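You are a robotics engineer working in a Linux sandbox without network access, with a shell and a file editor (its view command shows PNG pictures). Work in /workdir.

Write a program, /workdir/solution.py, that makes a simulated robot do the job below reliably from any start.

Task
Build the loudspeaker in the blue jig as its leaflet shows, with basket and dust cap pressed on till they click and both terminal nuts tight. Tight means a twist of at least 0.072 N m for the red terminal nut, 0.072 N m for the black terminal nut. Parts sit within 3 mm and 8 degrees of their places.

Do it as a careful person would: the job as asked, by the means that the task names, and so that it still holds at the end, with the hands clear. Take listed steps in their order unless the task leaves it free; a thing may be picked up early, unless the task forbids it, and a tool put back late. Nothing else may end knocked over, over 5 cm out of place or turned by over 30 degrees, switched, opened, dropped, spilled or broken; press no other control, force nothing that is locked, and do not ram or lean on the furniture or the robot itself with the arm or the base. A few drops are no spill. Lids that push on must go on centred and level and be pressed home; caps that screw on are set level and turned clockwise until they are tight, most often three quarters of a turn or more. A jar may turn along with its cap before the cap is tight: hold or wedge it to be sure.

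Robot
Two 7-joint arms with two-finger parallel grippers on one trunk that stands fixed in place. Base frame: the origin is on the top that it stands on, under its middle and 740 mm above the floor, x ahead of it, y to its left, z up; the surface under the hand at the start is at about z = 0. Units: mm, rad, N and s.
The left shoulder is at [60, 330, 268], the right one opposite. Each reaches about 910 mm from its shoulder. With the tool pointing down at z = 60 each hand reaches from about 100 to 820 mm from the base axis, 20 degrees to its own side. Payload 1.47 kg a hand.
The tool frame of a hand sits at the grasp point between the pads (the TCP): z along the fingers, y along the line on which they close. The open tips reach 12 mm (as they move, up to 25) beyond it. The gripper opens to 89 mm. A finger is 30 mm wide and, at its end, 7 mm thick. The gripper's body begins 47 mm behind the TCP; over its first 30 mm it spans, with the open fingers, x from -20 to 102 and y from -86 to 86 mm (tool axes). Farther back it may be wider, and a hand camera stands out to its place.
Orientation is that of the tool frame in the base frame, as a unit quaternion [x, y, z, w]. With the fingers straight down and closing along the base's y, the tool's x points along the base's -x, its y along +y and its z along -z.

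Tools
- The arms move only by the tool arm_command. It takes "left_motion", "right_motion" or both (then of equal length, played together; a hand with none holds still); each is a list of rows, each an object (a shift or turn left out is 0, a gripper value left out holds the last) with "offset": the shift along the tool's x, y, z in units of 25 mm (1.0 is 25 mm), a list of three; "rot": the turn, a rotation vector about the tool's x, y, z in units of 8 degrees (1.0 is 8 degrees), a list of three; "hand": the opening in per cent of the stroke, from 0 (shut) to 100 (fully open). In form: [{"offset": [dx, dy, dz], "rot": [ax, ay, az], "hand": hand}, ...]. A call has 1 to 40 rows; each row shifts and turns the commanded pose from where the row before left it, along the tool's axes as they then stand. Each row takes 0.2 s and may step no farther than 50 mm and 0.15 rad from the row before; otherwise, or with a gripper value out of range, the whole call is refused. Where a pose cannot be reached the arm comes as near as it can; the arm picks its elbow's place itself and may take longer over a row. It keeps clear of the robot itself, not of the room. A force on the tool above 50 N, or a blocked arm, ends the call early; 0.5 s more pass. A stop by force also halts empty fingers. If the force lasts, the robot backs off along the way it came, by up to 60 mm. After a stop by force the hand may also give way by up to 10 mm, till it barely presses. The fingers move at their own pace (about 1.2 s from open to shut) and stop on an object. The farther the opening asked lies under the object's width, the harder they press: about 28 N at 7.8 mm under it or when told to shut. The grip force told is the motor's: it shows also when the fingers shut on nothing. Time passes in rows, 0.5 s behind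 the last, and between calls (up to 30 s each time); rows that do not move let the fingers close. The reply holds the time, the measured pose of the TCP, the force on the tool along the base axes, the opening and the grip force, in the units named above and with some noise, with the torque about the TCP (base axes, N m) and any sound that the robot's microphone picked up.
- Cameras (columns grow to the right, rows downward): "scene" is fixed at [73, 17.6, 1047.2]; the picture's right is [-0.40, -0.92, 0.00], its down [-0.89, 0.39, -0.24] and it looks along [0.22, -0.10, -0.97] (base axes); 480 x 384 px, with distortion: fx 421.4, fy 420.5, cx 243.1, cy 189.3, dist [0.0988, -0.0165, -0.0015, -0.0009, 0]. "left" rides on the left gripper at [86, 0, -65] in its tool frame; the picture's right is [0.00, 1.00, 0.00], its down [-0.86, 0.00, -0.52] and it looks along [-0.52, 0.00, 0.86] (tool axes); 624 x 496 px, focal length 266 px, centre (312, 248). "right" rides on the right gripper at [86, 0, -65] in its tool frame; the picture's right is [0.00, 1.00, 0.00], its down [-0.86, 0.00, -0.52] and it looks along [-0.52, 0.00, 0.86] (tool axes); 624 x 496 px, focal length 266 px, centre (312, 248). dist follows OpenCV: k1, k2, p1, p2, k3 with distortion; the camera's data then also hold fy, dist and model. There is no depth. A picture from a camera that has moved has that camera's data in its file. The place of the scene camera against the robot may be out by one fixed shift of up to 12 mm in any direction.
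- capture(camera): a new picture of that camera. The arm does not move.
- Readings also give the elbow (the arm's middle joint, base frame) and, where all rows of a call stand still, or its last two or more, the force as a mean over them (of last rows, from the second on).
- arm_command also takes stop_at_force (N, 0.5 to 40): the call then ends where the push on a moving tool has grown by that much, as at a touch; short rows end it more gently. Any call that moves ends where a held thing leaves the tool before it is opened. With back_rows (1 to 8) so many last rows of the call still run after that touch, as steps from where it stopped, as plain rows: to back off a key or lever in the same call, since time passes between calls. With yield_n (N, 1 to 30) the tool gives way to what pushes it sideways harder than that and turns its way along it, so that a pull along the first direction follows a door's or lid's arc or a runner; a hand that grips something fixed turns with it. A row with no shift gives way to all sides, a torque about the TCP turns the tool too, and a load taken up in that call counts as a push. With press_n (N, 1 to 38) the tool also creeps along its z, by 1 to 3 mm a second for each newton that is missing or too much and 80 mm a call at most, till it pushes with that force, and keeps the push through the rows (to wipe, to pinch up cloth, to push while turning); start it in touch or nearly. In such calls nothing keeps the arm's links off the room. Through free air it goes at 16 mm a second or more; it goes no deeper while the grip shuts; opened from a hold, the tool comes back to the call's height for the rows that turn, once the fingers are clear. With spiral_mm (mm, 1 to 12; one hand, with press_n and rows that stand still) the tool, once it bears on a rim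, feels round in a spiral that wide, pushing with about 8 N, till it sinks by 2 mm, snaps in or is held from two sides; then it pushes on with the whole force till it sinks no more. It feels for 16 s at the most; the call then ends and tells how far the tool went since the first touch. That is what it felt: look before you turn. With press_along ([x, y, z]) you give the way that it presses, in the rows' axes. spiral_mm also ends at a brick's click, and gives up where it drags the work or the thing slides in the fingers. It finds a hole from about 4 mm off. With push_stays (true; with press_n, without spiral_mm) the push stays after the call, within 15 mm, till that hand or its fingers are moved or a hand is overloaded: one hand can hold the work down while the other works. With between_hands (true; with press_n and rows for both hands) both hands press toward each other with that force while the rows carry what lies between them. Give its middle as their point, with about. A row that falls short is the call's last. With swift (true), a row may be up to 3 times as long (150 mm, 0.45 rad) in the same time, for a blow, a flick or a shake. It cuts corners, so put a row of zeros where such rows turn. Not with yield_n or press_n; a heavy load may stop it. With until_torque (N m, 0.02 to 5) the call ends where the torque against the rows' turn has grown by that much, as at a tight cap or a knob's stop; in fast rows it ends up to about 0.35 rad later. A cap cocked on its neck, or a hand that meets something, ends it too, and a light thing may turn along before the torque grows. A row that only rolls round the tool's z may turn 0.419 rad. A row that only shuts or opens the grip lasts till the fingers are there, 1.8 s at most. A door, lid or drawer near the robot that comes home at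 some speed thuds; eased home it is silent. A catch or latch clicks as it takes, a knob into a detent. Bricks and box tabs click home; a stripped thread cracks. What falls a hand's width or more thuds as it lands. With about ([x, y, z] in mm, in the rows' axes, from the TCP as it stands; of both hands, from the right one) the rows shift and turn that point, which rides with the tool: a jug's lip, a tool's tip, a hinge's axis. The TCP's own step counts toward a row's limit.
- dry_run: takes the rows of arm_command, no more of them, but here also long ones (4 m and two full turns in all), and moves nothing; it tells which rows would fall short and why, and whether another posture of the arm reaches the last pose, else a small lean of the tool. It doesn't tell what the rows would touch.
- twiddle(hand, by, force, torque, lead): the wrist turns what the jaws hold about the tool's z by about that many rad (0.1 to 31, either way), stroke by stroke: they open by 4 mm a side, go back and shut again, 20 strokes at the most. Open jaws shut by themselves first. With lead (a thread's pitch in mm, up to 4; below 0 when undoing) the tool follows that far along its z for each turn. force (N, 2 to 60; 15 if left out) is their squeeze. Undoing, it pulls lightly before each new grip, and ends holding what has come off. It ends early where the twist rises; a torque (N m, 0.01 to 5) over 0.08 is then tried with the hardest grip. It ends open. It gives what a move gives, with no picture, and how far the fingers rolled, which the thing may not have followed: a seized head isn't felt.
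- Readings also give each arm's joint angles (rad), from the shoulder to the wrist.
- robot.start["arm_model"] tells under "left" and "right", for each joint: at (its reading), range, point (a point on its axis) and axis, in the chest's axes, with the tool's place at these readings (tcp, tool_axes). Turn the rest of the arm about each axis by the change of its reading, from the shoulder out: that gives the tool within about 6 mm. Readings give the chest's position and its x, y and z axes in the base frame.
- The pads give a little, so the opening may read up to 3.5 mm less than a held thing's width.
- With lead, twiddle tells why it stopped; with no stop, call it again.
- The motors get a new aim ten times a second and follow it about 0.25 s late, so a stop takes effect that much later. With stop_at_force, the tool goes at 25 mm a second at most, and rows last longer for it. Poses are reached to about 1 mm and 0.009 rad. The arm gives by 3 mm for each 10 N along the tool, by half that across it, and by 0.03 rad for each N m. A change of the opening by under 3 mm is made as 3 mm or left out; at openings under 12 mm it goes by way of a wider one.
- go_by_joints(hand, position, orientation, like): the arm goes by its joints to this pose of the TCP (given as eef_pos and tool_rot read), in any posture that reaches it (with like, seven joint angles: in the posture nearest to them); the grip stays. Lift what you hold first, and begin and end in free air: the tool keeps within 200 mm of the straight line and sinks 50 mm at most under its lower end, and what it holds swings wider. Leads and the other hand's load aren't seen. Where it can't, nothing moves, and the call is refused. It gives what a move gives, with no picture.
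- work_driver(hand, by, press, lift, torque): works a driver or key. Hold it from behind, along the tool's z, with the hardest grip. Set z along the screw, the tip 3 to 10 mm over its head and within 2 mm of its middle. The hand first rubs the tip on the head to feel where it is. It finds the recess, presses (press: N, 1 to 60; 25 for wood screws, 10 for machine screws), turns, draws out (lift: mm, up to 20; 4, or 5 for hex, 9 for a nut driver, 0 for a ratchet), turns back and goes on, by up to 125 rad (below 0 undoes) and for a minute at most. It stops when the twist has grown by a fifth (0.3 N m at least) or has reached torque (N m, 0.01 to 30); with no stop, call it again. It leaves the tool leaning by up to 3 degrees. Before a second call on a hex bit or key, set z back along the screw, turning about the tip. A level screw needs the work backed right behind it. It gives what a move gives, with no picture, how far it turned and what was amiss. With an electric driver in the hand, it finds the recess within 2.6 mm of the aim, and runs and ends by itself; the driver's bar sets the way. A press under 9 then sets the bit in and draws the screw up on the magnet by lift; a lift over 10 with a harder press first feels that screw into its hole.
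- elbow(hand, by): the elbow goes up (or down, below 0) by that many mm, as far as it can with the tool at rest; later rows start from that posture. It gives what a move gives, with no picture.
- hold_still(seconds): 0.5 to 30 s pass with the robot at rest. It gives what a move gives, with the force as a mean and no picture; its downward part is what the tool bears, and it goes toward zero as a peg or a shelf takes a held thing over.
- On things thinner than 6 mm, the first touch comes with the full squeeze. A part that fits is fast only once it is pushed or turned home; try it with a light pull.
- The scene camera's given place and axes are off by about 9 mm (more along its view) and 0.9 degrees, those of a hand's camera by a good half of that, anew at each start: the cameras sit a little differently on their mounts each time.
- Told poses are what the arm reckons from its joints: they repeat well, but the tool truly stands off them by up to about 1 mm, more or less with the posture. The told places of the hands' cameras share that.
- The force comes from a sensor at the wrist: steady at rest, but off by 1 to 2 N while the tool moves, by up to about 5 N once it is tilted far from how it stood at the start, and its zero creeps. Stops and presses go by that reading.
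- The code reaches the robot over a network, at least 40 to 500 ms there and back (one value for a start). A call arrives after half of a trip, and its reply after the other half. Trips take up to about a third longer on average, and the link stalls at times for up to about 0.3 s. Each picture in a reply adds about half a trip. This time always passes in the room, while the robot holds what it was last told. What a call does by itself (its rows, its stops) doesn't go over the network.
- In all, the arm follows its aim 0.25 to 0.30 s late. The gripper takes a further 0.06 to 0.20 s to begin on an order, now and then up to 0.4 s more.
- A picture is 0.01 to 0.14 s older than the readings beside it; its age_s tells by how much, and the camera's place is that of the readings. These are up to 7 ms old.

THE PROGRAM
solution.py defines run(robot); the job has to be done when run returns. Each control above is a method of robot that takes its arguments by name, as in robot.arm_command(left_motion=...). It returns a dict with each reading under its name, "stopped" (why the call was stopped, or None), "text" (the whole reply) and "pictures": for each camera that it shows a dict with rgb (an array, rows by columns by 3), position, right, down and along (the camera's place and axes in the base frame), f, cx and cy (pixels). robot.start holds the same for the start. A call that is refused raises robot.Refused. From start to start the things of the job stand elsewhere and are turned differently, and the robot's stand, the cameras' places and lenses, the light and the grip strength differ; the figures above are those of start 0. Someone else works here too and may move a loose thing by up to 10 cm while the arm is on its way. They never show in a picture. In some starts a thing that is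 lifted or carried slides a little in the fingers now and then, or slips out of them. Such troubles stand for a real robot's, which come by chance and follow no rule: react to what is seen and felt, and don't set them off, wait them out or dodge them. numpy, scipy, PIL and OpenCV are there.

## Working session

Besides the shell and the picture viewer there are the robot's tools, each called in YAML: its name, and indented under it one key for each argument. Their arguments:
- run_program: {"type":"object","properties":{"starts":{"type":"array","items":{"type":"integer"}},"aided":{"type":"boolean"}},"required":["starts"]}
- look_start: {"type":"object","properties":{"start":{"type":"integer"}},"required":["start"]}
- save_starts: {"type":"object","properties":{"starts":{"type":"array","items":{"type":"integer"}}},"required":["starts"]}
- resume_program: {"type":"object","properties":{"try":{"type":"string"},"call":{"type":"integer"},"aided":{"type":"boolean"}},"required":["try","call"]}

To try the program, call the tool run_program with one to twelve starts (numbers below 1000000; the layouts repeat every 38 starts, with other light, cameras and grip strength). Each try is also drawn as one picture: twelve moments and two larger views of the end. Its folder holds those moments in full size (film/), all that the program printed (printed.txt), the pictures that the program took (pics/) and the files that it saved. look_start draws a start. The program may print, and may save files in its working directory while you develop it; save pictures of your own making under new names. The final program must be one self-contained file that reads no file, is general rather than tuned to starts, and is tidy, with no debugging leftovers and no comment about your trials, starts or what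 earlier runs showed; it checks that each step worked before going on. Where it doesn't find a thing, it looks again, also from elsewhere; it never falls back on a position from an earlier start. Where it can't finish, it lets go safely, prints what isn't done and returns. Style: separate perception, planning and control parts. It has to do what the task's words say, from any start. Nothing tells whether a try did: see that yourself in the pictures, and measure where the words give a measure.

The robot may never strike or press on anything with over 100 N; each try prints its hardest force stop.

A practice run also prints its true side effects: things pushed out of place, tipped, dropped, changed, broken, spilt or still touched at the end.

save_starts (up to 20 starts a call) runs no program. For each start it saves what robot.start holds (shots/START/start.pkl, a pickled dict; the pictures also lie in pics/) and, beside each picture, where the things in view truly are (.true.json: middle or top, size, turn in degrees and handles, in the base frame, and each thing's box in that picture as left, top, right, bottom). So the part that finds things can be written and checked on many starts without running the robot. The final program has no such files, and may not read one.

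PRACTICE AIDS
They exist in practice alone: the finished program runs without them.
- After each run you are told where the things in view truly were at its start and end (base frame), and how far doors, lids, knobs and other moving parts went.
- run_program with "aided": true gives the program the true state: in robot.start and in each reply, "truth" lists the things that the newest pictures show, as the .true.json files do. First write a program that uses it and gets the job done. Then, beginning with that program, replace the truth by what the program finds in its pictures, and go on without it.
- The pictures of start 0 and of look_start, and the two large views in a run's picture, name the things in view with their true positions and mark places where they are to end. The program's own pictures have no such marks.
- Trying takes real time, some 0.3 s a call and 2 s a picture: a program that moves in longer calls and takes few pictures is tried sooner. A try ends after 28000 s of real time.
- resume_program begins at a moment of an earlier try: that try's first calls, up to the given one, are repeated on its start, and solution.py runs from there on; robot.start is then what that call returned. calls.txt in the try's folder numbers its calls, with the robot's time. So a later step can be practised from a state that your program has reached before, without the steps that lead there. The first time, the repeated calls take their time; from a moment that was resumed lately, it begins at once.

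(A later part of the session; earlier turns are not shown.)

run_program:
  starts: [266,268,269,270,272,274,276,277,280,283,284,286]
  aided: true

```text
start 266: the program ran to its end; ended at 1834 s after 1370 calls; force stops 0; side effects: none; picture: runs/068_start266/film.png
truly, at the start (base frame, mm): pole plate middle [240.0, 30.0, 11.0], turned 51.0 degrees; copper ring middle [498.0, -85.0, 3.0], turned 72.0 degrees; ring magnet middle [448.0, 63.0, 6.0], turned -177.0 degrees; top plate middle [176.0, -175.0, 6.0], turned 107.0 degrees; black terminal collar middle [286.0, -262.0, 4.0], turned 87.0 degrees; yellow spider middle [190.0, -253.0, 4.0], turned 1.0 degrees; speaker cone middle [349.0, -366.0, 24.0], turned 25.0 degrees; gasket segment middle [363.0, -472.0, 5.0], turned 7.0 degrees; gasket segment middle [237.0, -354.0, 5.0], turned 70.0 degrees; gasket segment middle [227.0, -429.0, 5.0], turned -1.0 degrees; gasket segment middle [349.0, -262.0, 5.0], turned -176.0 degrees; speaker basket middle [402.0, 196.0, 29.0], turned -84.0 degrees; red terminal nut middle [330.0, -52.0, 6.0], turned 47.0 degrees; black terminal nut middle [271.0, -211.0, 6.0], turned -48.0 degrees; dust cap middle [260.0, -47.0, 7.0], turned -137.0 degrees; cone stand middle [490.0, -380.0, 12.0], turned -90.0 degrees
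truly, at the end (base frame, mm): copper ring middle [386.0, -134.0, 17.0], turned 85.0 degrees; ring magnet middle [386.0, -135.0, 17.0], turned 159.0 degrees; top plate middle [387.0, -135.0, 26.0], turned 137.0 degrees; red terminal collar middle [310.0, -116.0, 71.0], turned 89.0 degrees; black terminal collar middle [309.0, -152.0, 71.0], turned 15.0 degrees; yellow spider middle [190.0, -253.0, 4.0], turned 1.0 degrees; speaker cone middle [149.0, -79.0, 24.0], turned 87.0 degrees; gasket segment middle [363.0, -472.0, 5.0], turned 7.0 degrees; gasket segment middle [237.0, -354.0, 5.0], turned 70.0 degrees; gasket segment middle [349.0, -262.0, 5.0], turned -176.0 degrees; speaker basket middle [374.0, -135.0, 57.0], turned -91.0 degrees; red terminal nut middle [309.0, -116.0, 84.0], turned 29.0 degrees; black terminal nut middle [271.0, -211.0, 6.0], turned -48.0 degrees; dust cap middle [260.0, -47.0, 7.0], turned -137.0 degrees; loudspeaker leaflet middle [647.0, -114.0, 133.0], turned -90.0 degrees; cone stand middle [490.0, -380.0, 12.0], turned -90.0 degrees
Moving the cone out of the way.
steps {'B': 360, 'A': 360} kicks {'B': 22, 'A': 4}
cpu 74

start 268: the program ran to its end; ended at 1626 s after 1276 calls; force stops 0; side effects: none; picture: runs/068_start268/film.png
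truly, at the start (base frame, mm): pole plate middle [156.0, -130.0, 11.0], turned 93.0 degrees; copper ring middle [471.0, -254.0, 3.0], turned 30.0 degrees; ring magnet middle [127.0, -21.0, 6.0], turned -160.0 degrees; top plate middle [459.0, -385.0, 6.0], turned 89.0 degrees; red terminal collar middle [386.0, -428.0, 4.0], turned -14.0 degrees; black terminal collar middle [496.0, -295.0, 4.0], turned -169.0 degrees; yellow spider middle [274.0, -399.0, 4.0], turned -90.0 degrees; speaker cone middle [439.0, -534.0, 24.0], turned 0.0 degrees; gasket segment middle [284.0, -493.0, 5.0], turned -179.0 degrees; gasket segment middle [198.0, -276.0, 5.0], turned 144.0 degrees; gasket segment middle [310.0, -548.0, 5.0], turned -9.0 degrees; speaker basket middle [448.0, 29.0, 29.0], turned 170.0 degrees; red terminal nut middle [239.0, -147.0, 6.0], turned 157.0 degrees; black terminal nut middle [510.0, -203.0, 6.0], turned -145.0 degrees; dust cap middle [347.0, -358.0, 7.0], turned -137.0 degrees; cone stand middle [490.0, -480.0, 12.0], turned -90.0 degrees
truly, at the end (base frame, mm): pole plate middle [386.0, -235.0, 17.0], turned -2.0 degrees; copper ring middle [386.0, -235.0, 17.0], turned 40.0 degrees; top plate middle [386.0, -236.0, 26.0], turned 104.0 degrees; red terminal collar middle [309.0, -216.0, 71.0], turned -44.0 degrees; black terminal collar middle [309.0, -252.0, 71.0], turned 135.0 degrees; yellow spider middle [274.0, -399.0, 4.0], turned -90.0 degrees; speaker cone middle [439.0, -534.0, 24.0], turned 0.0 degrees; gasket segment middle [284.0, -493.0, 5.0], turned -179.0 degrees; gasket segment middle [198.0, -276.0, 5.0], turned 144.0 degrees; gasket segment middle [310.0, -548.0, 5.0], turned -9.0 degrees; speaker basket middle [373.0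, -235.0, 57.0], turned -91.0 degrees; red terminal nut middle [309.0, -216.0, 84.0], turned 63.0 degrees; black terminal nut middle [510.0, -203.0, 6.0], turned -145.0 degrees; dust cap middle [347.0, -358.0, 7.0], turned -137.0 degrees; loudspeaker leaflet middle [646.0, -236.0, 133.0], turned -91.0 degrees; cone stand middle [490.0, -480.0, 12.0], turned -90.0 degrees
steps {'A': 360, 'B': 360} kicks {'B': 38, 'A': 5}
cpu 48

start 269: the program ran to its end; ended at 1789 s after 1193 calls; force stops 0; side effects: none; picture: runs/068_start269/film.png
truly, at the start (base frame, mm): pole plate middle [262.0, -225.0, 11.0], turned -46.0 degrees; copper ring middle [120.0, -214.0, 3.0], turned 158.0 degrees; ring magnet middle [402.0, -173.0, 6.0], turned -122.0 degrees; top plate middle [198.0, -317.0, 6.0], turned -75.0 degrees; red terminal collar middle [403.0, -577.0, 4.0], turned 74.0 degrees; black terminal collar middle [514.0, -458.0, 4.0], turned 92.0 degrees; yellow spider middle [435.0, -475.0, 4.0], turned -117.0 degrees; speaker cone middle [167.0, -551.0, 24.0], turned -38.0 degrees; gasket segment middle [426.0, -669.0, 5.0], turned 157.0 degrees; gasket segment middle [217.0, -609.0, 5.0], turned 117.0 degrees; gasket segment middle [459.0, -409.0, 5.0], turned -178.0 degrees; gasket segment middle [320.0, -560.0, 5.0], turned -69.0 degrees; speaker basket middle [341.0, -4.0, 29.0], turned -100.0 degrees; red terminal nut middle [173.0, -423.0, 6.0], turned 150.0 degrees; black terminal nut middle [332.0, -417.0, 6.0], turned 169.0 degrees; dust cap middle [501.0, -272.0, 7.0], turned -30.0 degrees
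truly, at the end (base frame, mm): pole plate middle [386.0, -335.0, 17.0], turned -34.0 degrees; ring magnet middle [386.0, -335.0, 17.0], turned -168.0 degrees; top plate middle [387.0, -335.0, 26.0], turned -30.0 degrees; red terminal collar middle [309.0, -317.0, 71.0], turned -162.0 degrees; black terminal collar middle [309.0, -353.0, 71.0], turned 169.0 degrees; yellow spider middle [435.0, -475.0, 4.0], turned -117.0 degrees; speaker cone middle [167.0, -551.0, 24.0], turned -38.0 degrees; gasket segment middle [426.0, -669.0, 5.0], turned 157.0 degrees; gasket segment middle [459.0, -409.0, 5.0], turned -178.0 degrees; gasket segment middle [320.0, -560.0, 5.0], turned -69.0 degrees; speaker basket middle [374.0, -335.0, 57.0], turned -90.0 degrees; red terminal nut middle [309.0, -317.0, 84.0], turned 90.0 degrees; black terminal nut middle [332.0, -417.0, 6.0], turned 169.0 degrees; dust cap middle [501.0, -272.0, 7.0], turned -30.0 degrees; loudspeaker leaflet middle [644.0, -356.0, 133.0], turned -90.0 degrees; cone stand middle [490.0, -580.0, 12.0], turned -90.0 degrees
steps {'B': 312, 'A': 312} kicks {'B': 17}
cpu 59

start 270: the program ran to its end; ended at 1628 s after 1598 calls; force stops 0; side effects: none; picture: runs/068_start270/film.png
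truly, at the start (base frame, mm): pole plate middle [280.0, -32.0, 11.0], turned -25.0 degrees; copper ring middle [220.0, -234.0, 3.0], turned 6.0 degrees; ring magnet middle [259.0, 203.0, 6.0], turned -178.0 degrees; top plate middle [476.0, -256.0, 6.0], turned 64.0 degrees; red terminal collar middle [378.0, 15.0, 4.0], turned -69.0 degrees; black terminal collar middle [544.0, -452.0, 4.0], turned -9.0 degrees; yellow spider middle [391.0, -246.0, 4.0], turned -92.0 degrees; speaker cone middle [282.0, -406.0, 24.0], turned 176.0 degrees; gasket segment middle [114.0, -223.0, 5.0], turned 118.0 degrees; gasket segment middle [302.0, -279.0, 5.0], turned 44.0 degrees; gasket segment middle [221.0, -146.0, 5.0], turned 53.0 degrees; speaker basket middle [417.0, 195.0, 29.0], turned 80.0 degrees; red terminal nut middle [559.0, -404.0, 6.0], turned -132.0 degrees; black terminal nut middle [453.0, -74.0, 6.0], turned 28.0 degrees; dust cap middle [490.0, -145.0, 7.0], turned 9.0 degrees; cone stand middle [490.0, -380.0, 12.0], turned -90.0 degrees
truly, at the end (base frame, mm): pole plate middle [386.0, -135.0, 17.0], turned -74.0 degrees; top plate middle [387.0, -135.0, 26.0], turned 79.0 degrees; red terminal collar middle [309.0, -117.0, 71.0], turned -149.0 degrees; black terminal collar middle [309.0, -153.0, 71.0], turned 67.0 degrees; yellow spider middle [391.0, -246.0, 4.0], turned -92.0 degrees; speaker cone middle [282.0, -406.0, 24.0], turned 176.0 degrees; gasket segment middle [114.0, -223.0, 5.0], turned 118.0 degrees; gasket segment middle [302.0, -279.0, 5.0], turned 44.0 degrees; gasket segment middle [221.0, -146.0, 5.0], turned 53.0 degrees; speaker basket middle [374.0, -135.0, 57.0], turned -91.0 degrees; red terminal nut middle [309.0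, -116.0, 84.0], turned -119.0 degrees; black terminal nut middle [453.0, -74.0, 6.0], turned 28.0 degrees; dust cap middle [490.0, -145.0, 7.0], turned 9.0 degrees; loudspeaker leaflet middle [648.0, -133.0, 133.0], turned -90.0 degrees; cone stand middle [490.0, -380.0, 12.0], turned -90.0 degrees; two-way speaker leaflet middle [639.0, 590.0, 133.0], turned -90.0 degrees
steps {'A': 480, 'B': 456} kicks {'A': 9, 'B': 56}
cpu 61

start 272: the program ran to its end; ended at 1606 s after 1625 calls; force stops 0; side effects: none; picture: runs/068_start272/film.png
truly, at the start (base frame, mm): copper ring middle [420.0, -256.0, 3.0], turned -15.0 degrees; ring magnet middle [234.0, -180.0, 6.0], turned 10.0 degrees; top plate middle [289.0, -9.0, 6.0], turned -140.0 degrees; red terminal collar middle [243.0, -268.0, 4.0], turned -72.0 degrees; black terminal collar middle [379.0, -622.0, 4.0], turned -137.0 degrees; yellow spider middle [109.0, -648.0, 4.0], turned -39.0 degrees; speaker cone middle [71.0, -515.0, 24.0], turned -55.0 degrees; gasket segment middle [250.0, -587.0, 5.0], turned -57.0 degrees; gasket segment middle [567.0, -679.0, 5.0], turned -53.0 degrees; gasket segment middle [166.0, -487.0, 5.0], turned -102.0 degrees; gasket segment middle [421.0, -328.0, 5.0], turned 54.0 degrees; speaker basket middle [397.0, -157.0, 29.0], turned -91.0 degrees; red terminal nut middle [181.0, -329.0, 6.0], turned -46.0 degrees; black terminal nut middle [364.0, -517.0, 6.0], turned 43.0 degrees; dust cap middle [316.0, -634.0, 7.0], turned -104.0 degrees; dome tweeter middle [380.0, 65.0, 14.0], turned -90.0 degrees
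truly, at the end (base frame, mm): pole plate middle [336.0, -385.0, 17.0], turned -4.0 degrees; copper ring middle [336.0, -385.0, 17.0], turned -31.0 degrees; ring magnet middle [336.0, -385.0, 17.0], turned -50.0 degrees; top plate middle [337.0, -385.0, 26.0], turned 159.0 degrees; red terminal collar middle [258.0, -368.0, 71.0], turned -17.0 degrees; black terminal collar middle [259.0, -404.0, 71.0], turned -34.0 degrees; yellow spider middle [109.0, -648.0, 4.0], turned -39.0 degrees; speaker cone middle [71.0, -515.0, 24.0], turned -55.0 degrees; gasket segment middle [250.0, -587.0, 5.0], turned -57.0 degrees; gasket segment middle [567.0, -679.0, 5.0], turned -53.0 degrees; gasket segment middle [166.0, -487.0, 5.0], turned -102.0 degrees; gasket segment middle [421.0, -328.0, 5.0], turned 54.0 degrees; speaker basket middle [324.0, -385.0, 57.0], turned -90.0 degrees; red terminal nut middle [258.0, -368.0, 84.0], turned 75.0 degrees; black terminal nut middle [364.0, -517.0, 6.0], turned 43.0 degrees; dust cap middle [316.0, -634.0, 7.0], turned -104.0 degrees
steps {'A': 480, 'B': 480} kicks {'B': 27, 'A': 8}
cpu 64

start 274: the program ran to its end; ended at 1641 s after 1466 calls; force stops 0; side effects: none; picture: runs/068_start274/film.png
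truly, at the start (base frame, mm): pole plate middle [181.0, -247.0, 11.0], turned 168.0 degrees; copper ring middle [457.0, -93.0, 3.0], turned 51.0 degrees; ring magnet middle [171.0, -149.0, 6.0], turned 163.0 degrees; top plate middle [360.0, -74.0, 6.0], turned -76.0 degrees; red terminal collar middle [321.0, -461.0, 4.0], turned -77.0 degrees; black terminal collar middle [295.0, -115.0, 4.0], turned 163.0 degrees; speaker cone middle [418.0, -335.0, 24.0], turned 116.0 degrees; gasket segment middle [249.0, -477.0, 5.0], turned 4.0 degrees; gasket segment middle [346.0, -538.0, 5.0], turned 4.0 degrees; gasket segment middle [469.0, -325.0, 5.0], turned 72.0 degrees; gasket segment middle [511.0, -550.0, 5.0], turned -10.0 degrees; speaker basket middle [377.0, 83.0, 29.0], turned 18.0 degrees; red terminal nut middle [255.0, -145.0, 6.0], turned 157.0 degrees; black terminal nut middle [281.0, -393.0, 6.0], turned 131.0 degrees; dust cap middle [480.0, -217.0, 7.0], turned -68.0 degrees; cone stand middle [490.0, -480.0, 12.0], turned -90.0 degrees
truly, at the end (base frame, mm): copper ring middle [386.0, -235.0, 17.0], turned 37.0 degrees; top plate middle [386.0, -235.0, 26.0], turned -87.0 degrees; red terminal collar middle [309.0, -217.0, 71.0], turned -44.0 degrees; black terminal collar middle [309.0, -252.0, 71.0], turned 101.0 degrees; speaker cone middle [210.0, -47.0, 24.0], turned 163.0 degrees; gasket segment middle [249.0, -477.0, 5.0], turned 4.0 degrees; gasket segment middle [346.0, -538.0, 5.0], turned 4.0 degrees; gasket segment middle [469.0, -325.0, 5.0], turned 72.0 degrees; gasket segment middle [511.0, -550.0, 5.0], turned -10.0 degrees; speaker basket middle [373.0, -235.0, 57.0], turned -91.0 degrees; red terminal nut middle [309.0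, -216.0, 84.0], turned 89.0 degrees; black terminal nut middle [281.0, -393.0, 6.0], turned 131.0 degrees; dust cap middle [480.0, -217.0, 7.0], turned -68.0 degrees; loudspeaker leaflet middle [641.0, -245.0, 133.0], turned -91.0 degrees; cone stand middle [490.0, -480.0, 12.0], turned -90.0 degrees; two-way speaker leaflet middle [639.0, 490.0, 133.0], turned -90.0 degrees
Trouble: the black collar is not where it was.
Moving the cone out of the way.
steps {'B': 432, 'A': 408} kicks {'B': 40, 'A': 5}
cpu 55

start 276: the program ran to its end; ended at 1767 s after 1610 calls; force stops 0; side effects: none; picture: runs/068_start276/film.png
truly, at the start (base frame, mm): pole plate middle [253.0, -250.0, 11.0], turned 116.0 degrees; copper ring middle [286.0, -344.0, 3.0], turned -87.0 degrees; ring magnet middle [353.0, -280.0, 6.0], turned 99.0 degrees; top plate middle [146.0, -222.0, 6.0], turned 33.0 degrees; red terminal collar middle [434.0, -266.0, 4.0], turned 34.0 degrees; black terminal collar middle [345.0, -773.0, 4.0], turned 97.0 degrees; yellow spider middle [445.0, -587.0, 4.0], turned -148.0 degrees; speaker cone middle [328.0, -693.0, 33.0], turned 118.0 degrees; gasket segment middle [134.0, -456.0, 5.0], turned -26.0 degrees; gasket segment middle [114.0, -678.0, 5.0], turned -161.0 degrees; gasket segment middle [323.0, -688.0, 5.0], turned -92.0 degrees; gasket segment middle [538.0, -755.0, 5.0], turned 168.0 degrees; speaker basket middle [397.0, -100.0, 29.0], turned 89.0 degrees; red terminal nut middle [104.0, -547.0, 6.0], turned -134.0 degrees; black terminal nut middle [238.0, -397.0, 6.0], turned 103.0 degrees; dust cap middle [501.0, -458.0, 7.0], turned -101.0 degrees
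truly, at the end (base frame, mm): pole plate middle [385.0, -435.0, 17.0], turned 132.0 degrees; copper ring middle [386.0, -436.0, 17.0], turned -101.0 degrees; ring magnet middle [386.0, -435.0, 17.0], turned 71.0 degrees; top plate middle [386.0, -435.0, 26.0], turned 77.0 degrees; red terminal collar middle [309.0, -418.0, 71.0], turned -87.0 degrees; black terminal collar middle [309.0, -454.0, 71.0], turned 132.0 degrees; yellow spider middle [445.0, -587.0, 4.0], turned -148.0 degrees; speaker cone middle [284.0, -594.0, 24.0], turned 124.0 degrees; gasket segment middle [134.0, -456.0, 5.0], turned -26.0 degrees; gasket segment middle [114.0, -678.0, 5.0], turned -161.0 degrees; gasket segment middle [323.0, -688.0, 5.0], turned -92.0 degrees; gasket segment middle [538.0, -755.0, 5.0], turned 168.0 degrees; speaker basket middle [373.0, -435.0, 57.0], turned -90.0 degrees; red terminal nut middle [308.0, -418.0, 84.0], turned -45.0 degrees; black terminal nut middle [238.0, -397.0, 6.0], turned 103.0 degrees; dust cap middle [501.0, -458.0, 7.0], turned -101.0 degrees
Trouble: stopped in row 5 (right hand): the held thing left the tool.
Trouble: stopped (right hand): the held thing left the tool.
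Moving the cone out of the way.
Drawing the black collar into the open.
steps {'B': 456, 'A': 432} kicks {'B': 42, 'A': 5}
cpu 121

start 277: the program ran to its end; ended at 1645 s after 1451 calls; force stops 0; side effects: none; picture: runs/068_start277/film.png
truly, at the start (base frame, mm): pole plate middle [482.0, -100.0, 11.0], turned 8.0 degrees; copper ring middle [302.0, 251.0, 3.0], turned -106.0 degrees; ring magnet middle [289.0, -31.0, 6.0], turned -90.0 degrees; top plate middle [435.0, -7.0, 6.0], turned -72.0 degrees; red terminal collar middle [343.0, 68.0, 4.0], turned -132.0 degrees; black terminal collar middle [450.0, -200.0, 4.0], turned -70.0 degrees; speaker cone middle [281.0, -238.0, 24.0], turned 76.0 degrees; gasket segment middle [187.0, -366.0, 5.0], turned -20.0 degrees; gasket segment middle [298.0, -367.0, 5.0], turned -85.0 degrees; gasket segment middle [128.0, -156.0, 5.0], turned -175.0 degrees; gasket segment middle [407.0, -431.0, 5.0], turned -124.0 degrees; speaker basket middle [500.0, 189.0, 29.0], turned 92.0 degrees; red terminal nut middle [208.0, 91.0, 6.0], turned 145.0 degrees; black terminal nut middle [196.0, -52.0, 6.0], turned 139.0 degrees; dust cap middle [599.0, -372.0, 7.0], turned -26.0 degrees; loudspeaker leaflet middle [639.0, -111.0, 133.0], turned -92.0 degrees
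truly, at the end (base frame, mm): pole plate middle [386.0, -135.0, 17.0], turned -59.0 degrees; copper ring middle [386.0, -135.0, 17.0], turned -143.0 degrees; ring magnet middle [386.0, -135.0, 17.0], turned -135.0 degrees; top plate middle [387.0, -136.0, 26.0], turned -88.0 degrees; red terminal collar middle [309.0, -117.0, 71.0], turned 166.0 degrees; black terminal collar middle [309.0, -153.0, 71.0], turned -134.0 degrees; speaker cone middle [281.0, -238.0, 24.0], turned 76.0 degrees; gasket segment middle [187.0, -366.0, 5.0], turned -20.0 degrees; gasket segment middle [298.0, -367.0, 5.0], turned -85.0 degrees; gasket segment middle [128.0, -156.0, 5.0], turned -175.0 degrees; gasket segment middle [407.0, -431.0, 5.0], turned -124.0 degrees; speaker basket middle [374.0, -135.0, 57.0], turned -91.0 degrees; red terminal nut middle [309.0, -117.0, 84.0], turned 143.0 degrees; black terminal nut middle [196.0, -52.0, 6.0], turned 139.0 degrees; dust cap middle [599.0, -372.0, 7.0], turned -26.0 degrees; loudspeaker leaflet middle [639.0, -111.0, 133.0], turned -92.0 degrees
Trouble: the fingers do not hold the pole plate.
steps {'A': 432, 'B': 408} kicks {'B': 75, 'A': 7}
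cpu 74

start 280: the program ran to its end; ended at 1600 s after 1595 calls; force stops 0; side effects: none; picture: runs/068_start280/film.png
truly, at the start (base frame, mm): pole plate middle [191.0, -289.0, 11.0], turned 21.0 degrees; copper ring middle [404.0, -20.0, 3.0], turned -27.0 degrees; ring magnet middle [254.0, -187.0, 6.0], turned -145.0 degrees; top plate middle [206.0, -543.0, 6.0], turned -12.0 degrees; red terminal collar middle [306.0, -577.0, 4.0], turned -126.0 degrees; black terminal collar middle [369.0, -284.0, 4.0], turned -121.0 degrees; yellow spider middle [70.0, -532.0, 4.0], turned 25.0 degrees; speaker cone middle [365.0, -342.0, 30.0], turned 111.0 degrees; gasket segment middle [2.0, -450.0, 5.0], turned 155.0 degrees; gasket segment middle [352.0, -644.0, 5.0], turned -77.0 degrees; gasket segment middle [363.0, -502.0, 5.0], turned -2.0 degrees; gasket segment middle [441.0, -371.0, 5.0], turned -62.0 degrees; speaker basket middle [400.0, -188.0, 29.0], turned -92.0 degrees; red terminal nut middle [109.0, -448.0, 6.0], turned 146.0 degrees; black terminal nut middle [275.0, -504.0, 6.0], turned -154.0 degrees; dust cap middle [215.0, -609.0, 7.0], turned -17.0 degrees
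truly, at the end (base frame, mm): pole plate middle [336.0, -385.0, 17.0], turned -71.0 degrees; copper ring middle [336.0, -385.0, 17.0], turned -73.0 degrees; ring magnet middle [336.0, -385.0, 17.0], turned 169.0 degrees; top plate middle [337.0, -385.0, 26.0], turned 34.0 degrees; red terminal collar middle [259.0, -367.0, 71.0], turned -167.0 degrees; black terminal collar middle [260.0, -403.0, 71.0], turned -119.0 degrees; yellow spider middle [70.0, -532.0, 4.0], turned 25.0 degrees; speaker cone middle [282.0, -55.0, 24.0], turned 169.0 degrees; gasket segment middle [2.0, -450.0, 5.0], turned 155.0 degrees; gasket segment middle [352.0, -644.0, 5.0], turned -77.0 degrees; gasket segment middle [363.0, -502.0, 5.0], turned -2.0 degrees; gasket segment middle [441.0, -371.0, 5.0], turned -62.0 degrees; speaker basket middle [324.0, -385.0, 57.0], turned -89.0 degrees; red terminal nut middle [259.0, -368.0, 84.0], turned 105.0 degrees; black terminal nut middle [275.0, -504.0, 6.0], turned -154.0 degrees; dust cap middle [215.0, -609.0, 7.0], turned -17.0 degrees
Moving the cone out of the way.
steps {'B': 480, 'A': 456} kicks {'B': 112, 'A': 109}
cpu 57

start 283: the program ran to its end; ended at 1706 s after 1551 calls; force stops 1, the hardest at 50 N; side effects: none; picture: runs/068_start283/film.png
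truly, at the start (base frame, mm): pole plate middle [146.0, -30.0, 11.0], turned 148.0 degrees; copper ring middle [270.0, 68.0, 3.0], turned -55.0 degrees; ring magnet middle [264.0, 231.0, 6.0], turned 74.0 degrees; top plate middle [226.0, -155.0, 6.0], turned 45.0 degrees; red terminal collar middle [234.0, -269.0, 4.0], turned -67.0 degrees; black terminal collar middle [428.0, -444.0, 4.0], turned 148.0 degrees; yellow spider middle [451.0, -44.0, 4.0], turned -126.0 degrees; speaker cone middle [278.0, -434.0, 24.0], turned -105.0 degrees; gasket segment middle [148.0, -243.0, 5.0], turned -137.0 degrees; gasket segment middle [373.0, -258.0, 5.0], turned -51.0 degrees; speaker basket middle [388.0, 91.0, 29.0], turned 95.0 degrees; red terminal nut middle [312.0, -327.0, 6.0], turned 16.0 degrees; black terminal nut middle [283.0, -259.0, 6.0], turned -35.0 degrees; dust cap middle [452.0, -235.0, 7.0], turned 67.0 degrees; loudspeaker leaflet middle [634.0, -116.0, 133.0], turned -92.0 degrees; cone stand middle [490.0, -380.0, 12.0], turned -90.0 degrees
truly, at the end (base frame, mm): copper ring middle [386.0, -135.0, 17.0], turned -89.0 degrees; ring magnet middle [386.0, -135.0, 17.0], turned 80.0 degrees; top plate middle [386.0, -135.0, 26.0], turned -45.0 degrees; red terminal collar middle [309.0, -116.0, 71.0], turned -143.0 degrees; black terminal collar middle [309.0, -152.0, 71.0], turned -17.0 degrees; yellow spider middle [451.0, -44.0, 4.0], turned -126.0 degrees; speaker cone middle [278.0, -434.0, 24.0], turned -105.0 degrees; gasket segment middle [373.0, -258.0, 5.0], turned -51.0 degrees; gasket segment middle [208.0, -433.0, 5.0], turned 148.0 degrees; speaker basket middle [373.0, -135.0, 57.0], turned -91.0 degrees; red terminal nut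 middle [309.0, -116.0, 84.0], turned -32.0 degrees; black terminal nut middle [283.0, -259.0, 6.0], turned -35.0 degrees; dust cap middle [452.0, -235.0, 7.0], turned 67.0 degrees; loudspeaker leaflet middle [634.0, -116.0, 133.0], turned -92.0 degrees; cone stand middle [490.0, -380.0, 12.0], turned -90.0 degrees; two-way speaker leaflet middle [639.0, 590.0, 133.0], turned -90.0 degrees
Trouble: the fingers do not hold the pole plate.
steps {'B': 456, 'A': 421} kicks {'B': 24, 'A': 7}
cpu 66

start 284: the program ran to its end; ended at 1641 s after 1245 calls; force stops 0; side effects: none; picture: runs/068_start284/film.png
truly, at the start (base frame, mm): pole plate middle [167.0, 25.0, 11.0], turned -144.0 degrees; copper ring middle [100.0, -170.0, 3.0], turned 75.0 degrees; ring magnet middle [301.0, 82.0, 6.0], turned 123.0 degrees; top plate middle [392.0, -56.0, 6.0], turned 114.0 degrees; red terminal collar middle [460.0, -349.0, 4.0], turned 14.0 degrees; black terminal collar middle [557.0, -487.0, 4.0], turned -44.0 degrees; yellow spider middle [417.0, -152.0, 4.0], turned 83.0 degrees; speaker cone middle [324.0, -391.0, 24.0], turned 167.0 degrees; gasket segment middle [270.0, -540.0, 5.0], turned -37.0 degrees; gasket segment middle [181.0, -207.0, 5.0], turned 62.0 degrees; gasket segment middle [212.0, -361.0, 5.0], turned -119.0 degrees; gasket segment middle [412.0, -525.0, 5.0], turned 92.0 degrees; speaker basket middle [500.0, 92.0, 29.0], turned 103.0 degrees; red terminal nut middle [319.0, -143.0, 6.0], turned 153.0 degrees; black terminal nut middle [208.0, -87.0, 6.0], turned -21.0 degrees; dust cap middle [506.0, -206.0, 7.0], turned 108.0 degrees
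truly, at the end (base frame, mm): pole plate middle [386.0, -235.0, 17.0], turned 109.0 degrees; ring magnet middle [386.0, -235.0, 17.0], turned 77.0 degrees; top plate middle [387.0, -236.0, 26.0], turned 100.0 degrees; red terminal collar middle [309.0, -217.0, 71.0], turned -31.0 degrees; black terminal collar middle [309.0, -253.0, 71.0], turned 0.0 degrees; yellow spider middle [417.0, -152.0, 4.0], turned 83.0 degrees; speaker cone middle [324.0, -391.0, 24.0], turned 167.0 degrees; gasket segment middle [270.0, -540.0, 5.0], turned -37.0 degrees; gasket segment middle [181.0, -207.0, 5.0], turned 62.0 degrees; gasket segment middle [212.0, -361.0, 5.0], turned -119.0 degrees; gasket segment middle [412.0, -525.0, 5.0], turned 92.0 degrees; speaker basket middle [374.0, -235.0, 57.0], turned -91.0 degrees; red terminal nut middle [309.0, -217.0, 85.0], turned -19.0 degrees; black terminal nut middle [208.0, -87.0, 6.0], turned -21.0 degrees; dust cap middle [506.0, -206.0, 7.0], turned 108.0 degrees; loudspeaker leaflet middle [639.0, -235.0, 133.0], turned -90.0 degrees
steps {'B': 360, 'A': 336} kicks {'B': 89, 'A': 56}
cpu 51

start 286: the program ran to its end; ended at 1750 s after 1680 calls; force stops 0; side effects: none; picture: runs/068_start286/film.png
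truly, at the start (base frame, mm): pole plate middle [427.0, 238.0, 11.0], turned -88.0 degrees; copper ring middle [342.0, -231.0, 3.0], turned 24.0 degrees; ring magnet middle [247.0, 163.0, 6.0], turned 42.0 degrees; top plate middle [247.0, -37.0, 6.0], turned -21.0 degrees; red terminal collar middle [266.0, -105.0, 4.0], turned -25.0 degrees; black terminal collar middle [158.0, -379.0, 4.0], turned 16.0 degrees; yellow spider middle [492.0, -260.0, 4.0], turned -59.0 degrees; speaker cone middle [451.0, -137.0, 24.0], turned 26.0 degrees; gasket segment middle [246.0, -447.0, 5.0], turned 161.0 degrees; gasket segment middle [331.0, -306.0, 5.0], turned -61.0 degrees; gasket segment middle [240.0, -337.0, 5.0], turned 27.0 degrees; gasket segment middle [346.0, -424.0, 5.0], turned -109.0 degrees; speaker basket middle [393.0, 71.0, 29.0], turned -99.0 degrees; black terminal nut middle [510.0, -11.0, 6.0], turned 39.0 degrees; dust cap middle [343.0, -41.0, 7.0], turned -138.0 degrees; cone stand middle [490.0, -380.0, 12.0], turned -90.0 degrees
truly, at the end (base frame, mm): pole plate middle [385.0, -135.0, 17.0], turned 170.0 degrees; copper ring middle [385.0, -135.0, 17.0], turned -55.0 degrees; ring magnet middle [386.0, -135.0, 17.0], turned 34.0 degrees; top plate middle [386.0, -135.0, 26.0], turned -53.0 degrees; red terminal collar middle [309.0, -117.0, 71.0], turned 83.0 degrees; black terminal collar middle [309.0, -153.0, 71.0], turned 90.0 degrees; yellow spider middle [492.0, -260.0, 4.0], turned -59.0 degrees; speaker cone middle [161.0, 64.0, 24.0], turned 87.0 degrees; gasket segment middle [246.0, -447.0, 5.0], turned 161.0 degrees; gasket segment middle [331.0, -306.0, 5.0], turned -61.0 degrees; gasket segment middle [240.0, -337.0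, 5.0], turned 27.0 degrees; gasket segment middle [346.0, -424.0, 5.0], turned -109.0 degrees; speaker basket middle [373.0, -135.0, 57.0], turned -91.0 degrees; red terminal nut middle [308.0, -117.0, 84.0], turned 148.0 degrees; black terminal nut middle [510.0, -11.0, 6.0], turned 39.0 degrees; dust cap middle [343.0, -41.0, 7.0], turned -138.0 degrees
Moving the cone out of the way.
Trouble: the fingers do not hold the pole plate.
steps {'A': 480, 'B': 456} kicks {'B': 68, 'A': 26}
cpu 85
```

```bash
cd /workdir; for r in runs/068_*; do echo $r; ./pr $(basename $r) 140 | grep -e '^kick A' | head -6; done; ./tl 068_start283 'stops so far' 8 3
```

```text
runs/068_start266
kick A 552 [0.4 0.4 0.2] [-1.7 0.2 0.6] 20.7 None
kick A 786 [-0.1 0.1 0] [-4.4 0.5 3.9] 20.7 None
kick A 787 [-0.1 -0.4 -0.7] [1.1 -0.3 0.3] 20.4 None
kick A 794 [-0.3 0 -0.1] [1.6 -2.4 0.1] 20.4 None
runs/068_start268
kick A 427 [-0.1 0.1 -0.1] [-1.7 -2.5 0.4] 20.8 None
kick A 429 [0.1 -0.4 0.2] [-0.4 -0.6 -0.5] 20.8 None
kick A 659 [0.1 0.3 0] [-1.8 -1.7 1.4] 20.8 None
kick A 660 [0 0 0.1] [-0.7 0.2 -0.1] 20.8 None
kick A 670 [0.4 0 0.2] [-2.6 0.3 1.4] 20.8 None
runs/068_start269
runs/068_start270
kick A 413 [0 0.2 0] [-0.4 -2.2 1.2] 20.7 None
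kick A 539 [0 0.1 0] [-0.4 -2.2 0.8] 20.7 None
kick A 703 [0 0 0.] [-0.3 -0.5 -0.1] 20.7 None
kick A 724 [0 0.1 0.1] [-0.6 -2.5 0.8] 20.7 None
kick A 971 [0 0.2 0] [-0.4 -2.5 0.8] 20.7 None
kick A 1074 [0 0 0.] [-0.2 -0.5 -0.2] 20.5 None
runs/068_start272
kick A 720 [0.2 0.1 0.2] [-2.6 0.1 1.3] 20.8 None
kick A 721 [0 0.1 0] [-0.3 0.1 -0.1] 20.8 None
kick A 845 [0.2 0.1 0.1] [-2.6 0.3 1.2] 20.8 None
kick A 1154 [0.3 0 0.2] [-2.8 0.2 1.3] 20.4 None
kick A 1504 [0.3 0.1 0.1] [-2.8 0.7 1.2] 20.4 None
kick A 1505 [-0.1 0 -0.1] [-0.7 0.3 0.3] 20.4 None
runs/068_start274
kick A 736 [0.1 -0.3 0.2] [-2.7 1.2 1.1] 20.5 None
kick A 737 [-0.1 -0.2 0.1] [-0.7 0.4 0.1] 20.5 None
kick A 1105 [0.2 -0.2 0.1] [-2.3 1 1.3] 20.5 None
kick A 1106 [-0.1 0 -0.1] [-0.4 0 -0.1] 20.5 None
kick A 1162 [0.2 -0.1 0.1] [-2.2 0.7 1.2] 20.5 None
runs/068_start276
kick A 582 [0.2 0.3 0] [-2.6 0.1 1.3] 20.8 None
kick A 1551 [0.3 0.4 0.1] [-2 0.5 1] 20.5 None
kick A 1552 [0 0.1 0.1] [0.1 0.2 0] 20.5 None
kick A 1553 [-0.1 -0.5 -0.1] [-0.9 2.3 0.5] 20.5 None
kick A 1554 [0 0.1 0] [0.1 0.4 -0.2] 20.5 None
runs/068_start277
kick A 930 [0.1 -0.3 0.1] [-2.4 1 1.2] 20.6 None
kick A 937 [0.2 -0.3 0.2] [-2.2 1.3 1.4] 20.6 None
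kick A 938 [-0.1 0.1 -0.1] [-0.1 0.5 0.3] 20.6 None
kick A 943 [0.4 0.4 0.1] [-2.5 0.7 1.3] 20.6 None
kick A 944 [0 0.1 0] [0 0.3 -0.1] 20.6 None
kick A 1116 [0.2 -0.3 0.1] [-2.3 0.9 0.8] 20.6 None
runs/068_start280
kick A 421 [0 -0.1 0] [-0.3 3.3 1.3] 20.4 None
kick A 425 [0 0.2 -0.1] [-0.1 1.4 0] 20.4 None
kick A 426 [0.2 -0.3 0.3] [-0.5 4.7 0.4] 20.4 None
kick A 428 [-0.1 0.2 -0.1] [-0.7 2 0] 20.4 None
kick A 429 [0.2 0 0.1] [-1.1 4.2 0.3] 20.4 None
kick A 440 [0 0 0.] [-0.5 0.2 0] 20.4 None
runs/068_start283
kick A 520 [0.3 0.1 0.1] [-2.5 1 1] 20.8 None
kick A 523 [0.1 -0.5 0.3] [-3.3 0.7 1.7] 20.8 None
kick A 524 [-0.1 -0.1 0] [-0.8 0.3 0.1] 20.8 None
kick A 1015 [0.3 0.2 0.1] [-2.2 0.1 1.8] 20.4 None
kick A 1205 [-0.7 0.3 -0.1] [0.8 -0.8 -0.2] 20.4 stopped in row 1 (right hand): the force on the tool passed its limit at 50 N (the readings
kick A 1368 [0.3 0 0.1] [-2.6 -0.6 1.3] 20.4 None
runs/068_start284
kick A 391 [0.1 -0.2 0.1] [-1.6 2.8 0.7] 20.8 None
kick A 392 [0 0 -0.1] [-0.1 -0.1 -0.1] 20.8 None
kick A 443 [0.1 -0.1 0.1] [-4 0.8 4.4] 20.8 None
kick A 447 [0.2 0.1 0.1] [-4.4 1.1 4.2] 20.8 None
kick A 451 [0 -0.3 0.2] [-2.8 3.4 1.1] 20.8 None
kick A 453 [0 0.1 0] [-2.6 2.4 1.1] 20.8 None
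runs/068_start286
kick A 541 [0.1 -0.5 0.1] [-2.2 1 0.6] 20.5 None
kick A 606 [0.2 -0.1 0.1] [-2.2 1.6 0.5] 20.5 None
kick A 607 [0 0.2 0] [-0.2 0.8 -0.3] 20.5 None
kick A 609 [0.2 0 0.1] [-2 1.8 0.2] 20.5 None
kick A 611 [-0.1 0 0] [-0.4 0.1 0.2] 20.5 None
kick A 668 [0.1 -0.2 0.1] [-2.7 1.3 0.9] 20.5 None
1197 ac {(1,{'rot': [0.0,0.0,0.375]})} -> 1385.6 [307.8,-116.3,107.9] [-0.1,-0.5,0.8] [0.11,-0.03,0.01] 20.4 28.4  []
1198 ac {(1,{'rot': [0.0,0.0,0.375]})} -> 1386.5 [307.8,-116.3,107.9] [-0.3,-0.4,0.9] [0.11,-0.05,0.01] 20.4 28.4  []
1199 ac {(1,{'rot': [0.0,0.0,0.375]})} -> 1387.3 [307.8,-116.3,107.9] [-0.1,-0.3,0.8] [0.09,-0.03,0.02] 20.4 28.1  []
1200 ac {(1,{'rot': [0.0,0.0,0.375]})} -> 1388.2 [307.7,-116.3,107.9] [0.2,-0.5,0.6] [0.08,-0.03,0.01] 20.4 27.8  []
1201 ac {(1,{'rot': [0.0,0.0,0.375]})} -> 1389.0 [307.7,-116.3,107.9] [-0.1,-0.3,0.5] [0.07,-0.02,0.02] 20.4 28.6  []
1202 ac {(1,{'rot': [0.0,0.0,0.375]})} -> 1389.8 [307.7,-116.2,107.9] [-0.1,-0.4,0.6] [0.11,-0.01,0.03] 20.4 28.1  []
1203 ac {(1,{'rot': [0.0,0.0,0.375]})} -> 1390.7 [307.7,-116.2,107.9] [-0.1,-0.5,0.6] [0.11,0.0,0.02] 20.4 28.7  []
1204 ac {(1,{'rot': [0.0,0.0,0.375]})} -> 1391.6 [307.7,-116.2,107.9] [-0.1,-0.6,0.6] [0.1,-0.06,0.01] 20.4 27.7  []
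1205 ac {(1,{'rot': [0.0,0.0,-0.375]})} -> 1392.5 [307.0,-115.9,107.8] [0.4,-1.2,0.4] [0.11,-0.04,0.03] 20.4 28.7  ['stops so far: 1,the hardest at 50 N','stopped in row 1 (right hand): the force on the tool passed its limit at 50
#   kick A 1205 [-0.7  0.3 -0.1] [ 0.8 -0.8 -0.2] 20.4 stopped in row 1 (right hand): the force on the tool passed its limit at 50 N (the readings are from after the stop); the commanded pose is now the measured one
#   block A [0,0,0,0,0,0,0,0,0,0,0,0,0] 1.9
1206 ac {(1,{'hand': 28.121})} -> 1393.8 [307.1,-115.9,108.8] [-0.3,-0.6,0.6] [0.09,-0.06,0.01] 24.4 0.1  ['stops so far: 1,the hardest at 50 N']
```

```bash
cd /workdir && for r in 068_start277 068_start280; do echo $r; ./pr $r 140 | grep -e '^block' | head -8; done; ./pr 068_start277 140 | grep -e '^kick B' | head -20; for r in runs/068_*; do ./pr $(basename $r) 140 | grep -e '^kick' | grep -v None | head -6; done
```

```text
068_start277
block A [0, 0, 0, 0, 0, 1, 0, 1, 0, 0, 0, 1, 0, 1, 0, 0, 0, 0, 0, 1, 0, 0, 0, 0] 2.6
block B [3, 3, 3, 4, 3, 3, 3, 3, 4, 4, 3, 3, 3, 3, 3, 3, 3, 3, 3, 4, 3, 3, 3, 3] 1.1
block A [0, 0, 0, 0, 0, 0, 0, 0, 0, 0, 0, 0, 0, 0, 0, 1, 0, 0, 0, 0, 0, 0, 0, 0] 2.1
block B [2, 3, 3, 3, 3, 3, 2, 4, 3, 3, 3, 3, 3, 3, 3, 3, 3, 3, 3, 3, 3, 4, 3, 2] 1.2
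block A [0, 0, 1, 0, 0, 0, 0, 0, 0, 0, 0, 0, 0, 0, 0, 0, 0, 1, 0, 0, 0, 0, 0, 0] 2.2
block B [3, 3, 5, 3, 4, 3, 3, 4, 3, 4, 3, 3, 4, 1, 4, 4, 3, 3, 4, 4, 3, 4, 4, 4] 2.1
block A [0, 0, 0, 0, 0, 0, 0, 0, 0, 0, 0, 0, 0, 0, 0, 0, 0, 0, 0, 0, 0, 0, 0, 0] 2.2
block B [3, 3, 3, 3, 4, 3, 4, 3, 3, 3, 3, 4, 1, 4, 4, 4, 3, 4, 3, 3, 3, 3, 4, 3] 1.7
068_start280
block B [3, 3, 1, 3, 3, 3, 3, 3, 1, 4, 3, 3, 3, 3, 3, 3, 3, 2, 3, 3, 3, 3, 0, 3] 2.0
block A [0, 1, 1, 1, 1, 0, 0, 0, 0, 0, 1, 0, 1, 0, 0, 1, 0, 1, 1, 1, 0, 0, 0, 0] 2.8
block B [2, 3, 3, 0, 3, 3, 0, 4, 3, 3, 3, 3, 2, 4, 1, 0, 4, 3, 3, 3, 3, 0, 3, 3] 2.4
block A [0, 0, 0, 0, 0, 0, 0, 0, 0, 0, 0, 0, 0, 0, 0, 0, 0, 0, 0, 0, 0, 0, 0, 0] 2.6
block B [3, 3, 3, 0, 3, 3, 3, 3, 3, 2, 3, 4, 2, 4, 1, 3, 3, 1, 3, 3, 3, 0, 3, 3] 2.2
block A [0, 0, 0, 1, 0, 1, 0, 0, 0, 0, 0, 0, 0, 1, 1, 0, 0, 0, 0, 1, 0, 0, 0, 0] 2.4
block B [3, 1, 3, 3, 3, 1, 3, 3, 4, 1, 3, 2, 3, 1, 4, 1, 4, 1, 3, 1, 1, 3, 3, 0] 2.2
block A [1, 0, 1, 0, 0, 1, 1, 1, 1, 1, 1, 1, 1, 2, 1, 1, 0, 1, 1, 0, 0, 0, 0, 1] 3.2
kick B 419 [0.2 -0.1 0.1] [-3.7 0.5 4.4] 20.6 None
kick B 420 [-0.2 0.2 -0.1] [-1.5 -0.1 3.2] 20.6 None
kick B 483 [0.1 -0.3 0.1] [-3.6 1 4.3] 20.6 None
kick B 484 [-0.1 -0.5 0.1] [-1.6 0.1 3] 20.6 None
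kick B 529 [-0.2 0.3 -0.1] [-0.8 0 3.2] 20.6 None
kick B 536 [0.1 -0.3 0.1] [-3.3 0.8 4.4] 20.6 None
kick B 537 [-0.2 -0.2 0] [-0.3 -0.4 1.3] 20.6 None
kick B 538 [0.3 0.7 -0.3] [-3 0.6 3.5] 20.6 None
kick B 543 [-0.1 0.2 -0.1] [-1.4 -0.7 3.5] 20.6 None
kick B 547 [0 0 0.] [-1.7 -0.9 3.6] 20.6 None
kick B 591 [-0.1 0.2 -0.1] [-1.4 0.2 3.2] 20.6 None
kick B 593 [0 0 -0.1] [-1.2 0.2 3.4] 20.6 None
kick B 598 [-0.1 -0.3 0] [-0.4 -0.5 0.9] 20.6 None
kick B 599 [-0.1 -0.1 -0.1] [-3.9 0 4.1] 20.6 None
kick B 604 [0 0.2 -0.1] [-1.7 -0.1 3.1] 20.6 None
kick B 608 [0.2 0 0.1] [-3.7 0.9 4.2] 20.6 None
kick B 609 [-0.3 -0.1 -0.1] [-1.7 -0.8 3] 20.6 None
kick B 651 [0.2 0 0.1] [-3.3 0.5 3.6] 20.6 None
kick B 652 [-0.3 -0.2 -0.2] [-1.4 -0.2 2.9] 20.6 None
kick B 653 [0.1 0 0.1] [-3 1.2 3.7] 20.6 None
kick A 1205 [-0.7 0.3 -0.1] [0.8 -0.8 -0.2] 20.4 stopped in row 1 (right hand): the force on the tool passed its limit at 50 N (the readings
```

```bash
cd /workdir && ls runs | grep -e '^038' -e '^042' -e '^049' | tr '\n' ' '; for r in runs/038_* runs/042_* runs/049_*; do if grep -q -e 'no longer sits' -e 'missed the' -e 'Giving up' $r/printed.txt; then echo; echo $r; grep -e Trouble -e Giving $r/printed.txt | sort | uniq -c | head -5; fi; done
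```

```text
038_start100 038_start102 038_start103 038_start104 038_start105 038_start106 038_start107 038_start83 038_start92 038_start98 042_start100 042_start104 042_start107 042_start108 042_start109 042_start110 042_start111 042_start112 042_start113 042_start92 042_start98 049_start126 049_start127 049_start128 049_start129 049_start130 049_start131 049_start132 049_start133 049_start134 049_start135 049_start162 
runs/038_start103
      1 Giving up: too many tries failed.
      1 Trouble: the cone is not where it was.
      1 Trouble: the fingers do not hold the pole plate.
      1 Trouble: the fingers missed the red nut.
      1 Trouble: the red nut does not sit right.

runs/038_start104
      1 Giving up: too many tries failed.
      1 Trouble: the fingers missed the red nut.
      1 Trouble: the red nut does not sit right.
      3 Trouble: the red nut was not found.

runs/038_start107
      1 Giving up: too many tries failed.
      3 Trouble: not enough values to unpack (expected 2, got 0).
      1 Trouble: the red nut does not sit right.
      8 Trouble: the red nut is not where it was.

runs/038_start98
      1 Giving up: too many tries failed.
      2 Trouble: stopped in row 5 (right hand): the held thing left the tool.
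      1 Trouble: stopped in row 6 (right hand): the held thing left the tool.
      3 Trouble: the hand fell short.
      9 Trouble: there is no way to take the black nut.

runs/042_start100
      1 Giving up: too many tries failed.
      1 Trouble: the fingers do not hold the ring magnet.
     11 Trouble: there is no clear way for the arm.

runs/042_start104
      1 Giving up: the work no longer sits in the jig.
      1 Trouble: the fingers do not hold the red nut.

runs/042_start98
      1 Giving up: too many tries failed.
      3 Trouble: stopped in row 2 (right hand): the force on the tool changed by as much as was asked.
      6 Trouble: the cone does not sit right.
      1 Trouble: the cone is not where it was.
      1 Trouble: the fingers do not hold the red collar.

runs/049_start129
      1 Giving up: the work no longer sits in the jig.
      1 Trouble: stopped in row 4 (right hand): the force on the tool changed by as much as was asked.

runs/049_start134
      1 Giving up: too many tries failed.
      3 Trouble: the black collar is not where it was.
      1 Trouble: the fingers do not hold the black collar.
      3 Trouble: the hand fell short.
      5 Trouble: there is no way to take the black collar.

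runs/049_start135
      1 Giving up: the jig was not found.
```

```bash
cd /workdir && for r in 038_start104 042_start104 049_start129 038_start103; do echo == $r; ./pr $r 130 | sed -n '/--- red nut/,$p' | grep -v -e '^locate' -e '^grip' -e '^load' -e '^either' -e '^down' | head -26; done
```

```text
== 038_start104
--- red nut 412.7 261
seat [0.3 0.5 1 0.2 -0.1 -0.1] [-0.2 0.4 0] True False
basket [0.6 0.6 28.1 0.1 0 0.4] 0.8
built red nut [0.1 -0.2 1 -0.5 0.3 0] 0.88 True
stroke 270 [-0.1 0.5 3.3 0 -0.4 90] [-3.5 1.2 2.9] 0.02 False 
stroke 270 [-0.2 0.7 4.5 -0.3 0 90.1] [-1.4 0.3 -0.2] -0.02 False 
stroke 270 [-1.5 1.5 4.4 0.1 0.4 -54.2] [-0.7 0.3 -0.6] 0.0 True thud
Trouble: the fingers missed the red nut.
--- red nut 509.9 314
basket [0.2 2.6 28.6 -0.2 0.1 1.7] 0.2
built red nut [3.9 2.6 -0.9 0.4 0 0] 0.31 False
built red nut [3.8 3.3 -1.2 0 0.2 0] 0.3 False
built red nut [-1.3 1.2 -0.1 0.1 0.5 0] 0.26 True
basket [-0.3 1.5 27.9 0 -0.1 0.5] 0.16
built red nut [-1.3 1 1 0 -0.3 0] 0.33 True
built red nut [-1.3 1.1 -0.8 -0.2 -0.2 0] 0.31 True
built red nut [-1 1.2 -1.4 0.4 -0.2 0] 0.27 True
basket [0.7 0.4 28.1 -0.2 -0.1 0.6] 0.13
built red nut [-1.4 1 0.9] 0.23 True
built red nut [-1.3 1 -0.8 -0.3 -0.2 0] 0.23 True
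built red nut [-1.1 1.2 -0.6 -0.2 -0.1 0] 0.19 True
Trouble: the red nut does not sit right.
--- red nut 558.1 350
Moving the cone out of the way.
aside [184 -53 62.] 0 [0.2 -0.4 -0.9 0 -0.2 0.1]
Trouble: the red nut was not found.
== 042_start104
--- red nut 427.2 273
Trouble: the fingers do not hold the red nut.
found red nut [285 -47 0.] 0 0.95
--- red nut 459.7 292
stud [-0.3 0.2 -5.9] [-0.6 -0.5 -1] -0.5 False
on [-0.2 0.1 -4.3] [-0.6 0.2 -2.4]
basket [-0.1 0.2 28.1 0.1 0.1 -0.6] 0.79
built red nut [0.1 -0.3 1.1 -0.1 -0.1 0] 0.9 True
stroke 270 [-0.1 0.3 1.2 0 -0.4 89.5] [-2 -0.2 2.8] -0.01 False 
stroke 270 [-0.3 -0.5 1.9 0 -0.1 89.8] [-0.2 -0.9 -0.6] -0.01 False 
stroke 270 [-0.2 0.2 2 0.3 0 90] [-0.5 -0.2 -0.5] 0.0 False 
stroke 270 [0.4 0.6 2.6 -0.1 -0.3 112.8] [-0.8 -0.2 -0.3] -0.01 True 
built basket [-3.3 -0.2 0.6 -0.4 0 3.6] 0.17 True
built basket [0 -0.4 0.6 -0.4 -0.1 0.3] 0.2 True
built basket [-0.6 -0.8 0.4 -0.4 -1 1.5] 0.17 True
Giving up: the work no longer sits in the jig.
Not done: basket, red nut, black nut, spider, cone, dust cap, gasket segment, gasket segment, gasket segment, gasket segment
== 049_start129
--- red nut 625.7 355
stud [-0.4 0 -3.3] [0.3 -0.2 0] 0.0 True
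eased [-0.4 -0.1 -1.4] [0.2 -0.3 0.1]
eased [-0.4 -0.1 -0.3] [0.1 -0.1 -0.2]
eased [-0.3 -0.1 1.6] [0 0 0.]
eased [-0.3 0.2 2.6] [0.1 -0.1 -0.1]
stud [-0.1 0 -5.2] [0.2 -0.1 0] 0.0 False
on [-0.3 -0.1 -4.3] [0.3 -0.1 0.1]
basket [1.4 -0.3 28.6 0 -0.2 0.3] 0.76
built red nut [0 0.4 1 0.1 0.7 0] 0.91 True
stroke 270 [-0.2 0 2.7 -0.2 0.1 89.8] [-1.1 0.1 3.9] 0.02 False 
stroke 270 [-1 0.4 2.6 0.5 0.4 168.9] [0.7 -0.7 0.1] 0.01 True 
built basket [-1.4 3.5 -0.1 0.8 0.7 1.2] 0.25 True
built basket [-1.4 3.4 -0.5 0.6 0.4 -3] 0.28 True
built basket [-1.4 3.3 -0.3 0.3 0.5 -3] 0.27 True
Giving up: the work no longer sits in the jig.
Not done: basket, red nut, black nut, spider, cone, dust cap, gasket segment, gasket segment, gasket segment, gasket segment
== 038_start103
--- red nut 595.1 301
seat [-0.1 0.2 0.2 0.1 -0.1 0.1] [-0.1 -0.3 -0.6] True False
basket [0.5 0 28 -0.1 0 -0.4] 0.76
built red nut [0.1 0 0.8] 0.85 True
stroke 270 [-0.7 0.8 3 -0.1 0 89.7] [-2.8 -0.5 3.6] 0.02 False 
stroke 270 [-0.5 -0.3 4.5 -0.1 0.5 89.8] [-1.4 -3.2 -0.1] 0.03 False 
stroke 270 [-0.1 0 3.6 0.1 -0.1 90.1] [-0.1 -0.1 -0.6] 0.02 False thud
Trouble: the fingers missed the red nut.
--- red nut 724.4 356
basket [0.5 3.1 28.2 0.3 -0.2 -1.5] 0.16
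built red nut [-4 -3 0.6 -0.3 0.3 0] 0.26 False
built red nut [-2.1 -3 0.1 -0.2 0.1 0] 0.18 False
built red nut [-2.6 -3.1 -1.2] 0.17 False
basket [-2.8 2.4 28 0.3 0.6 2.8] 0.16
built red nut [-3.5 -3.7 -0.3 0.4 -0.2 0] 0.16 False
built red nut [-1.7 -3.2 0 -0.2 -0.5 0] 0.12 False
built red nut [-2 -3.2 -1.6 0.1 -0.2 0] 0.14 False
basket [-2.8 3.3 28.6 0 0.2 2.3] 0.15
built red nut [-4 -3.1 0.6 -0.2 0.7 0] 0.15 False
built red nut [-4.3 -2.8 -0.6] 0.14 False
built red nut [-2.7 -3.1 -1 0 -0.1 0] 0.1 False
Trouble: the red nut does not sit right.
forget dust cap [480 -115 0.]
forget black nut [226 -183 0.]
forget gasket segment [367 -279 0.]
forget spider [147 -96 0]
```

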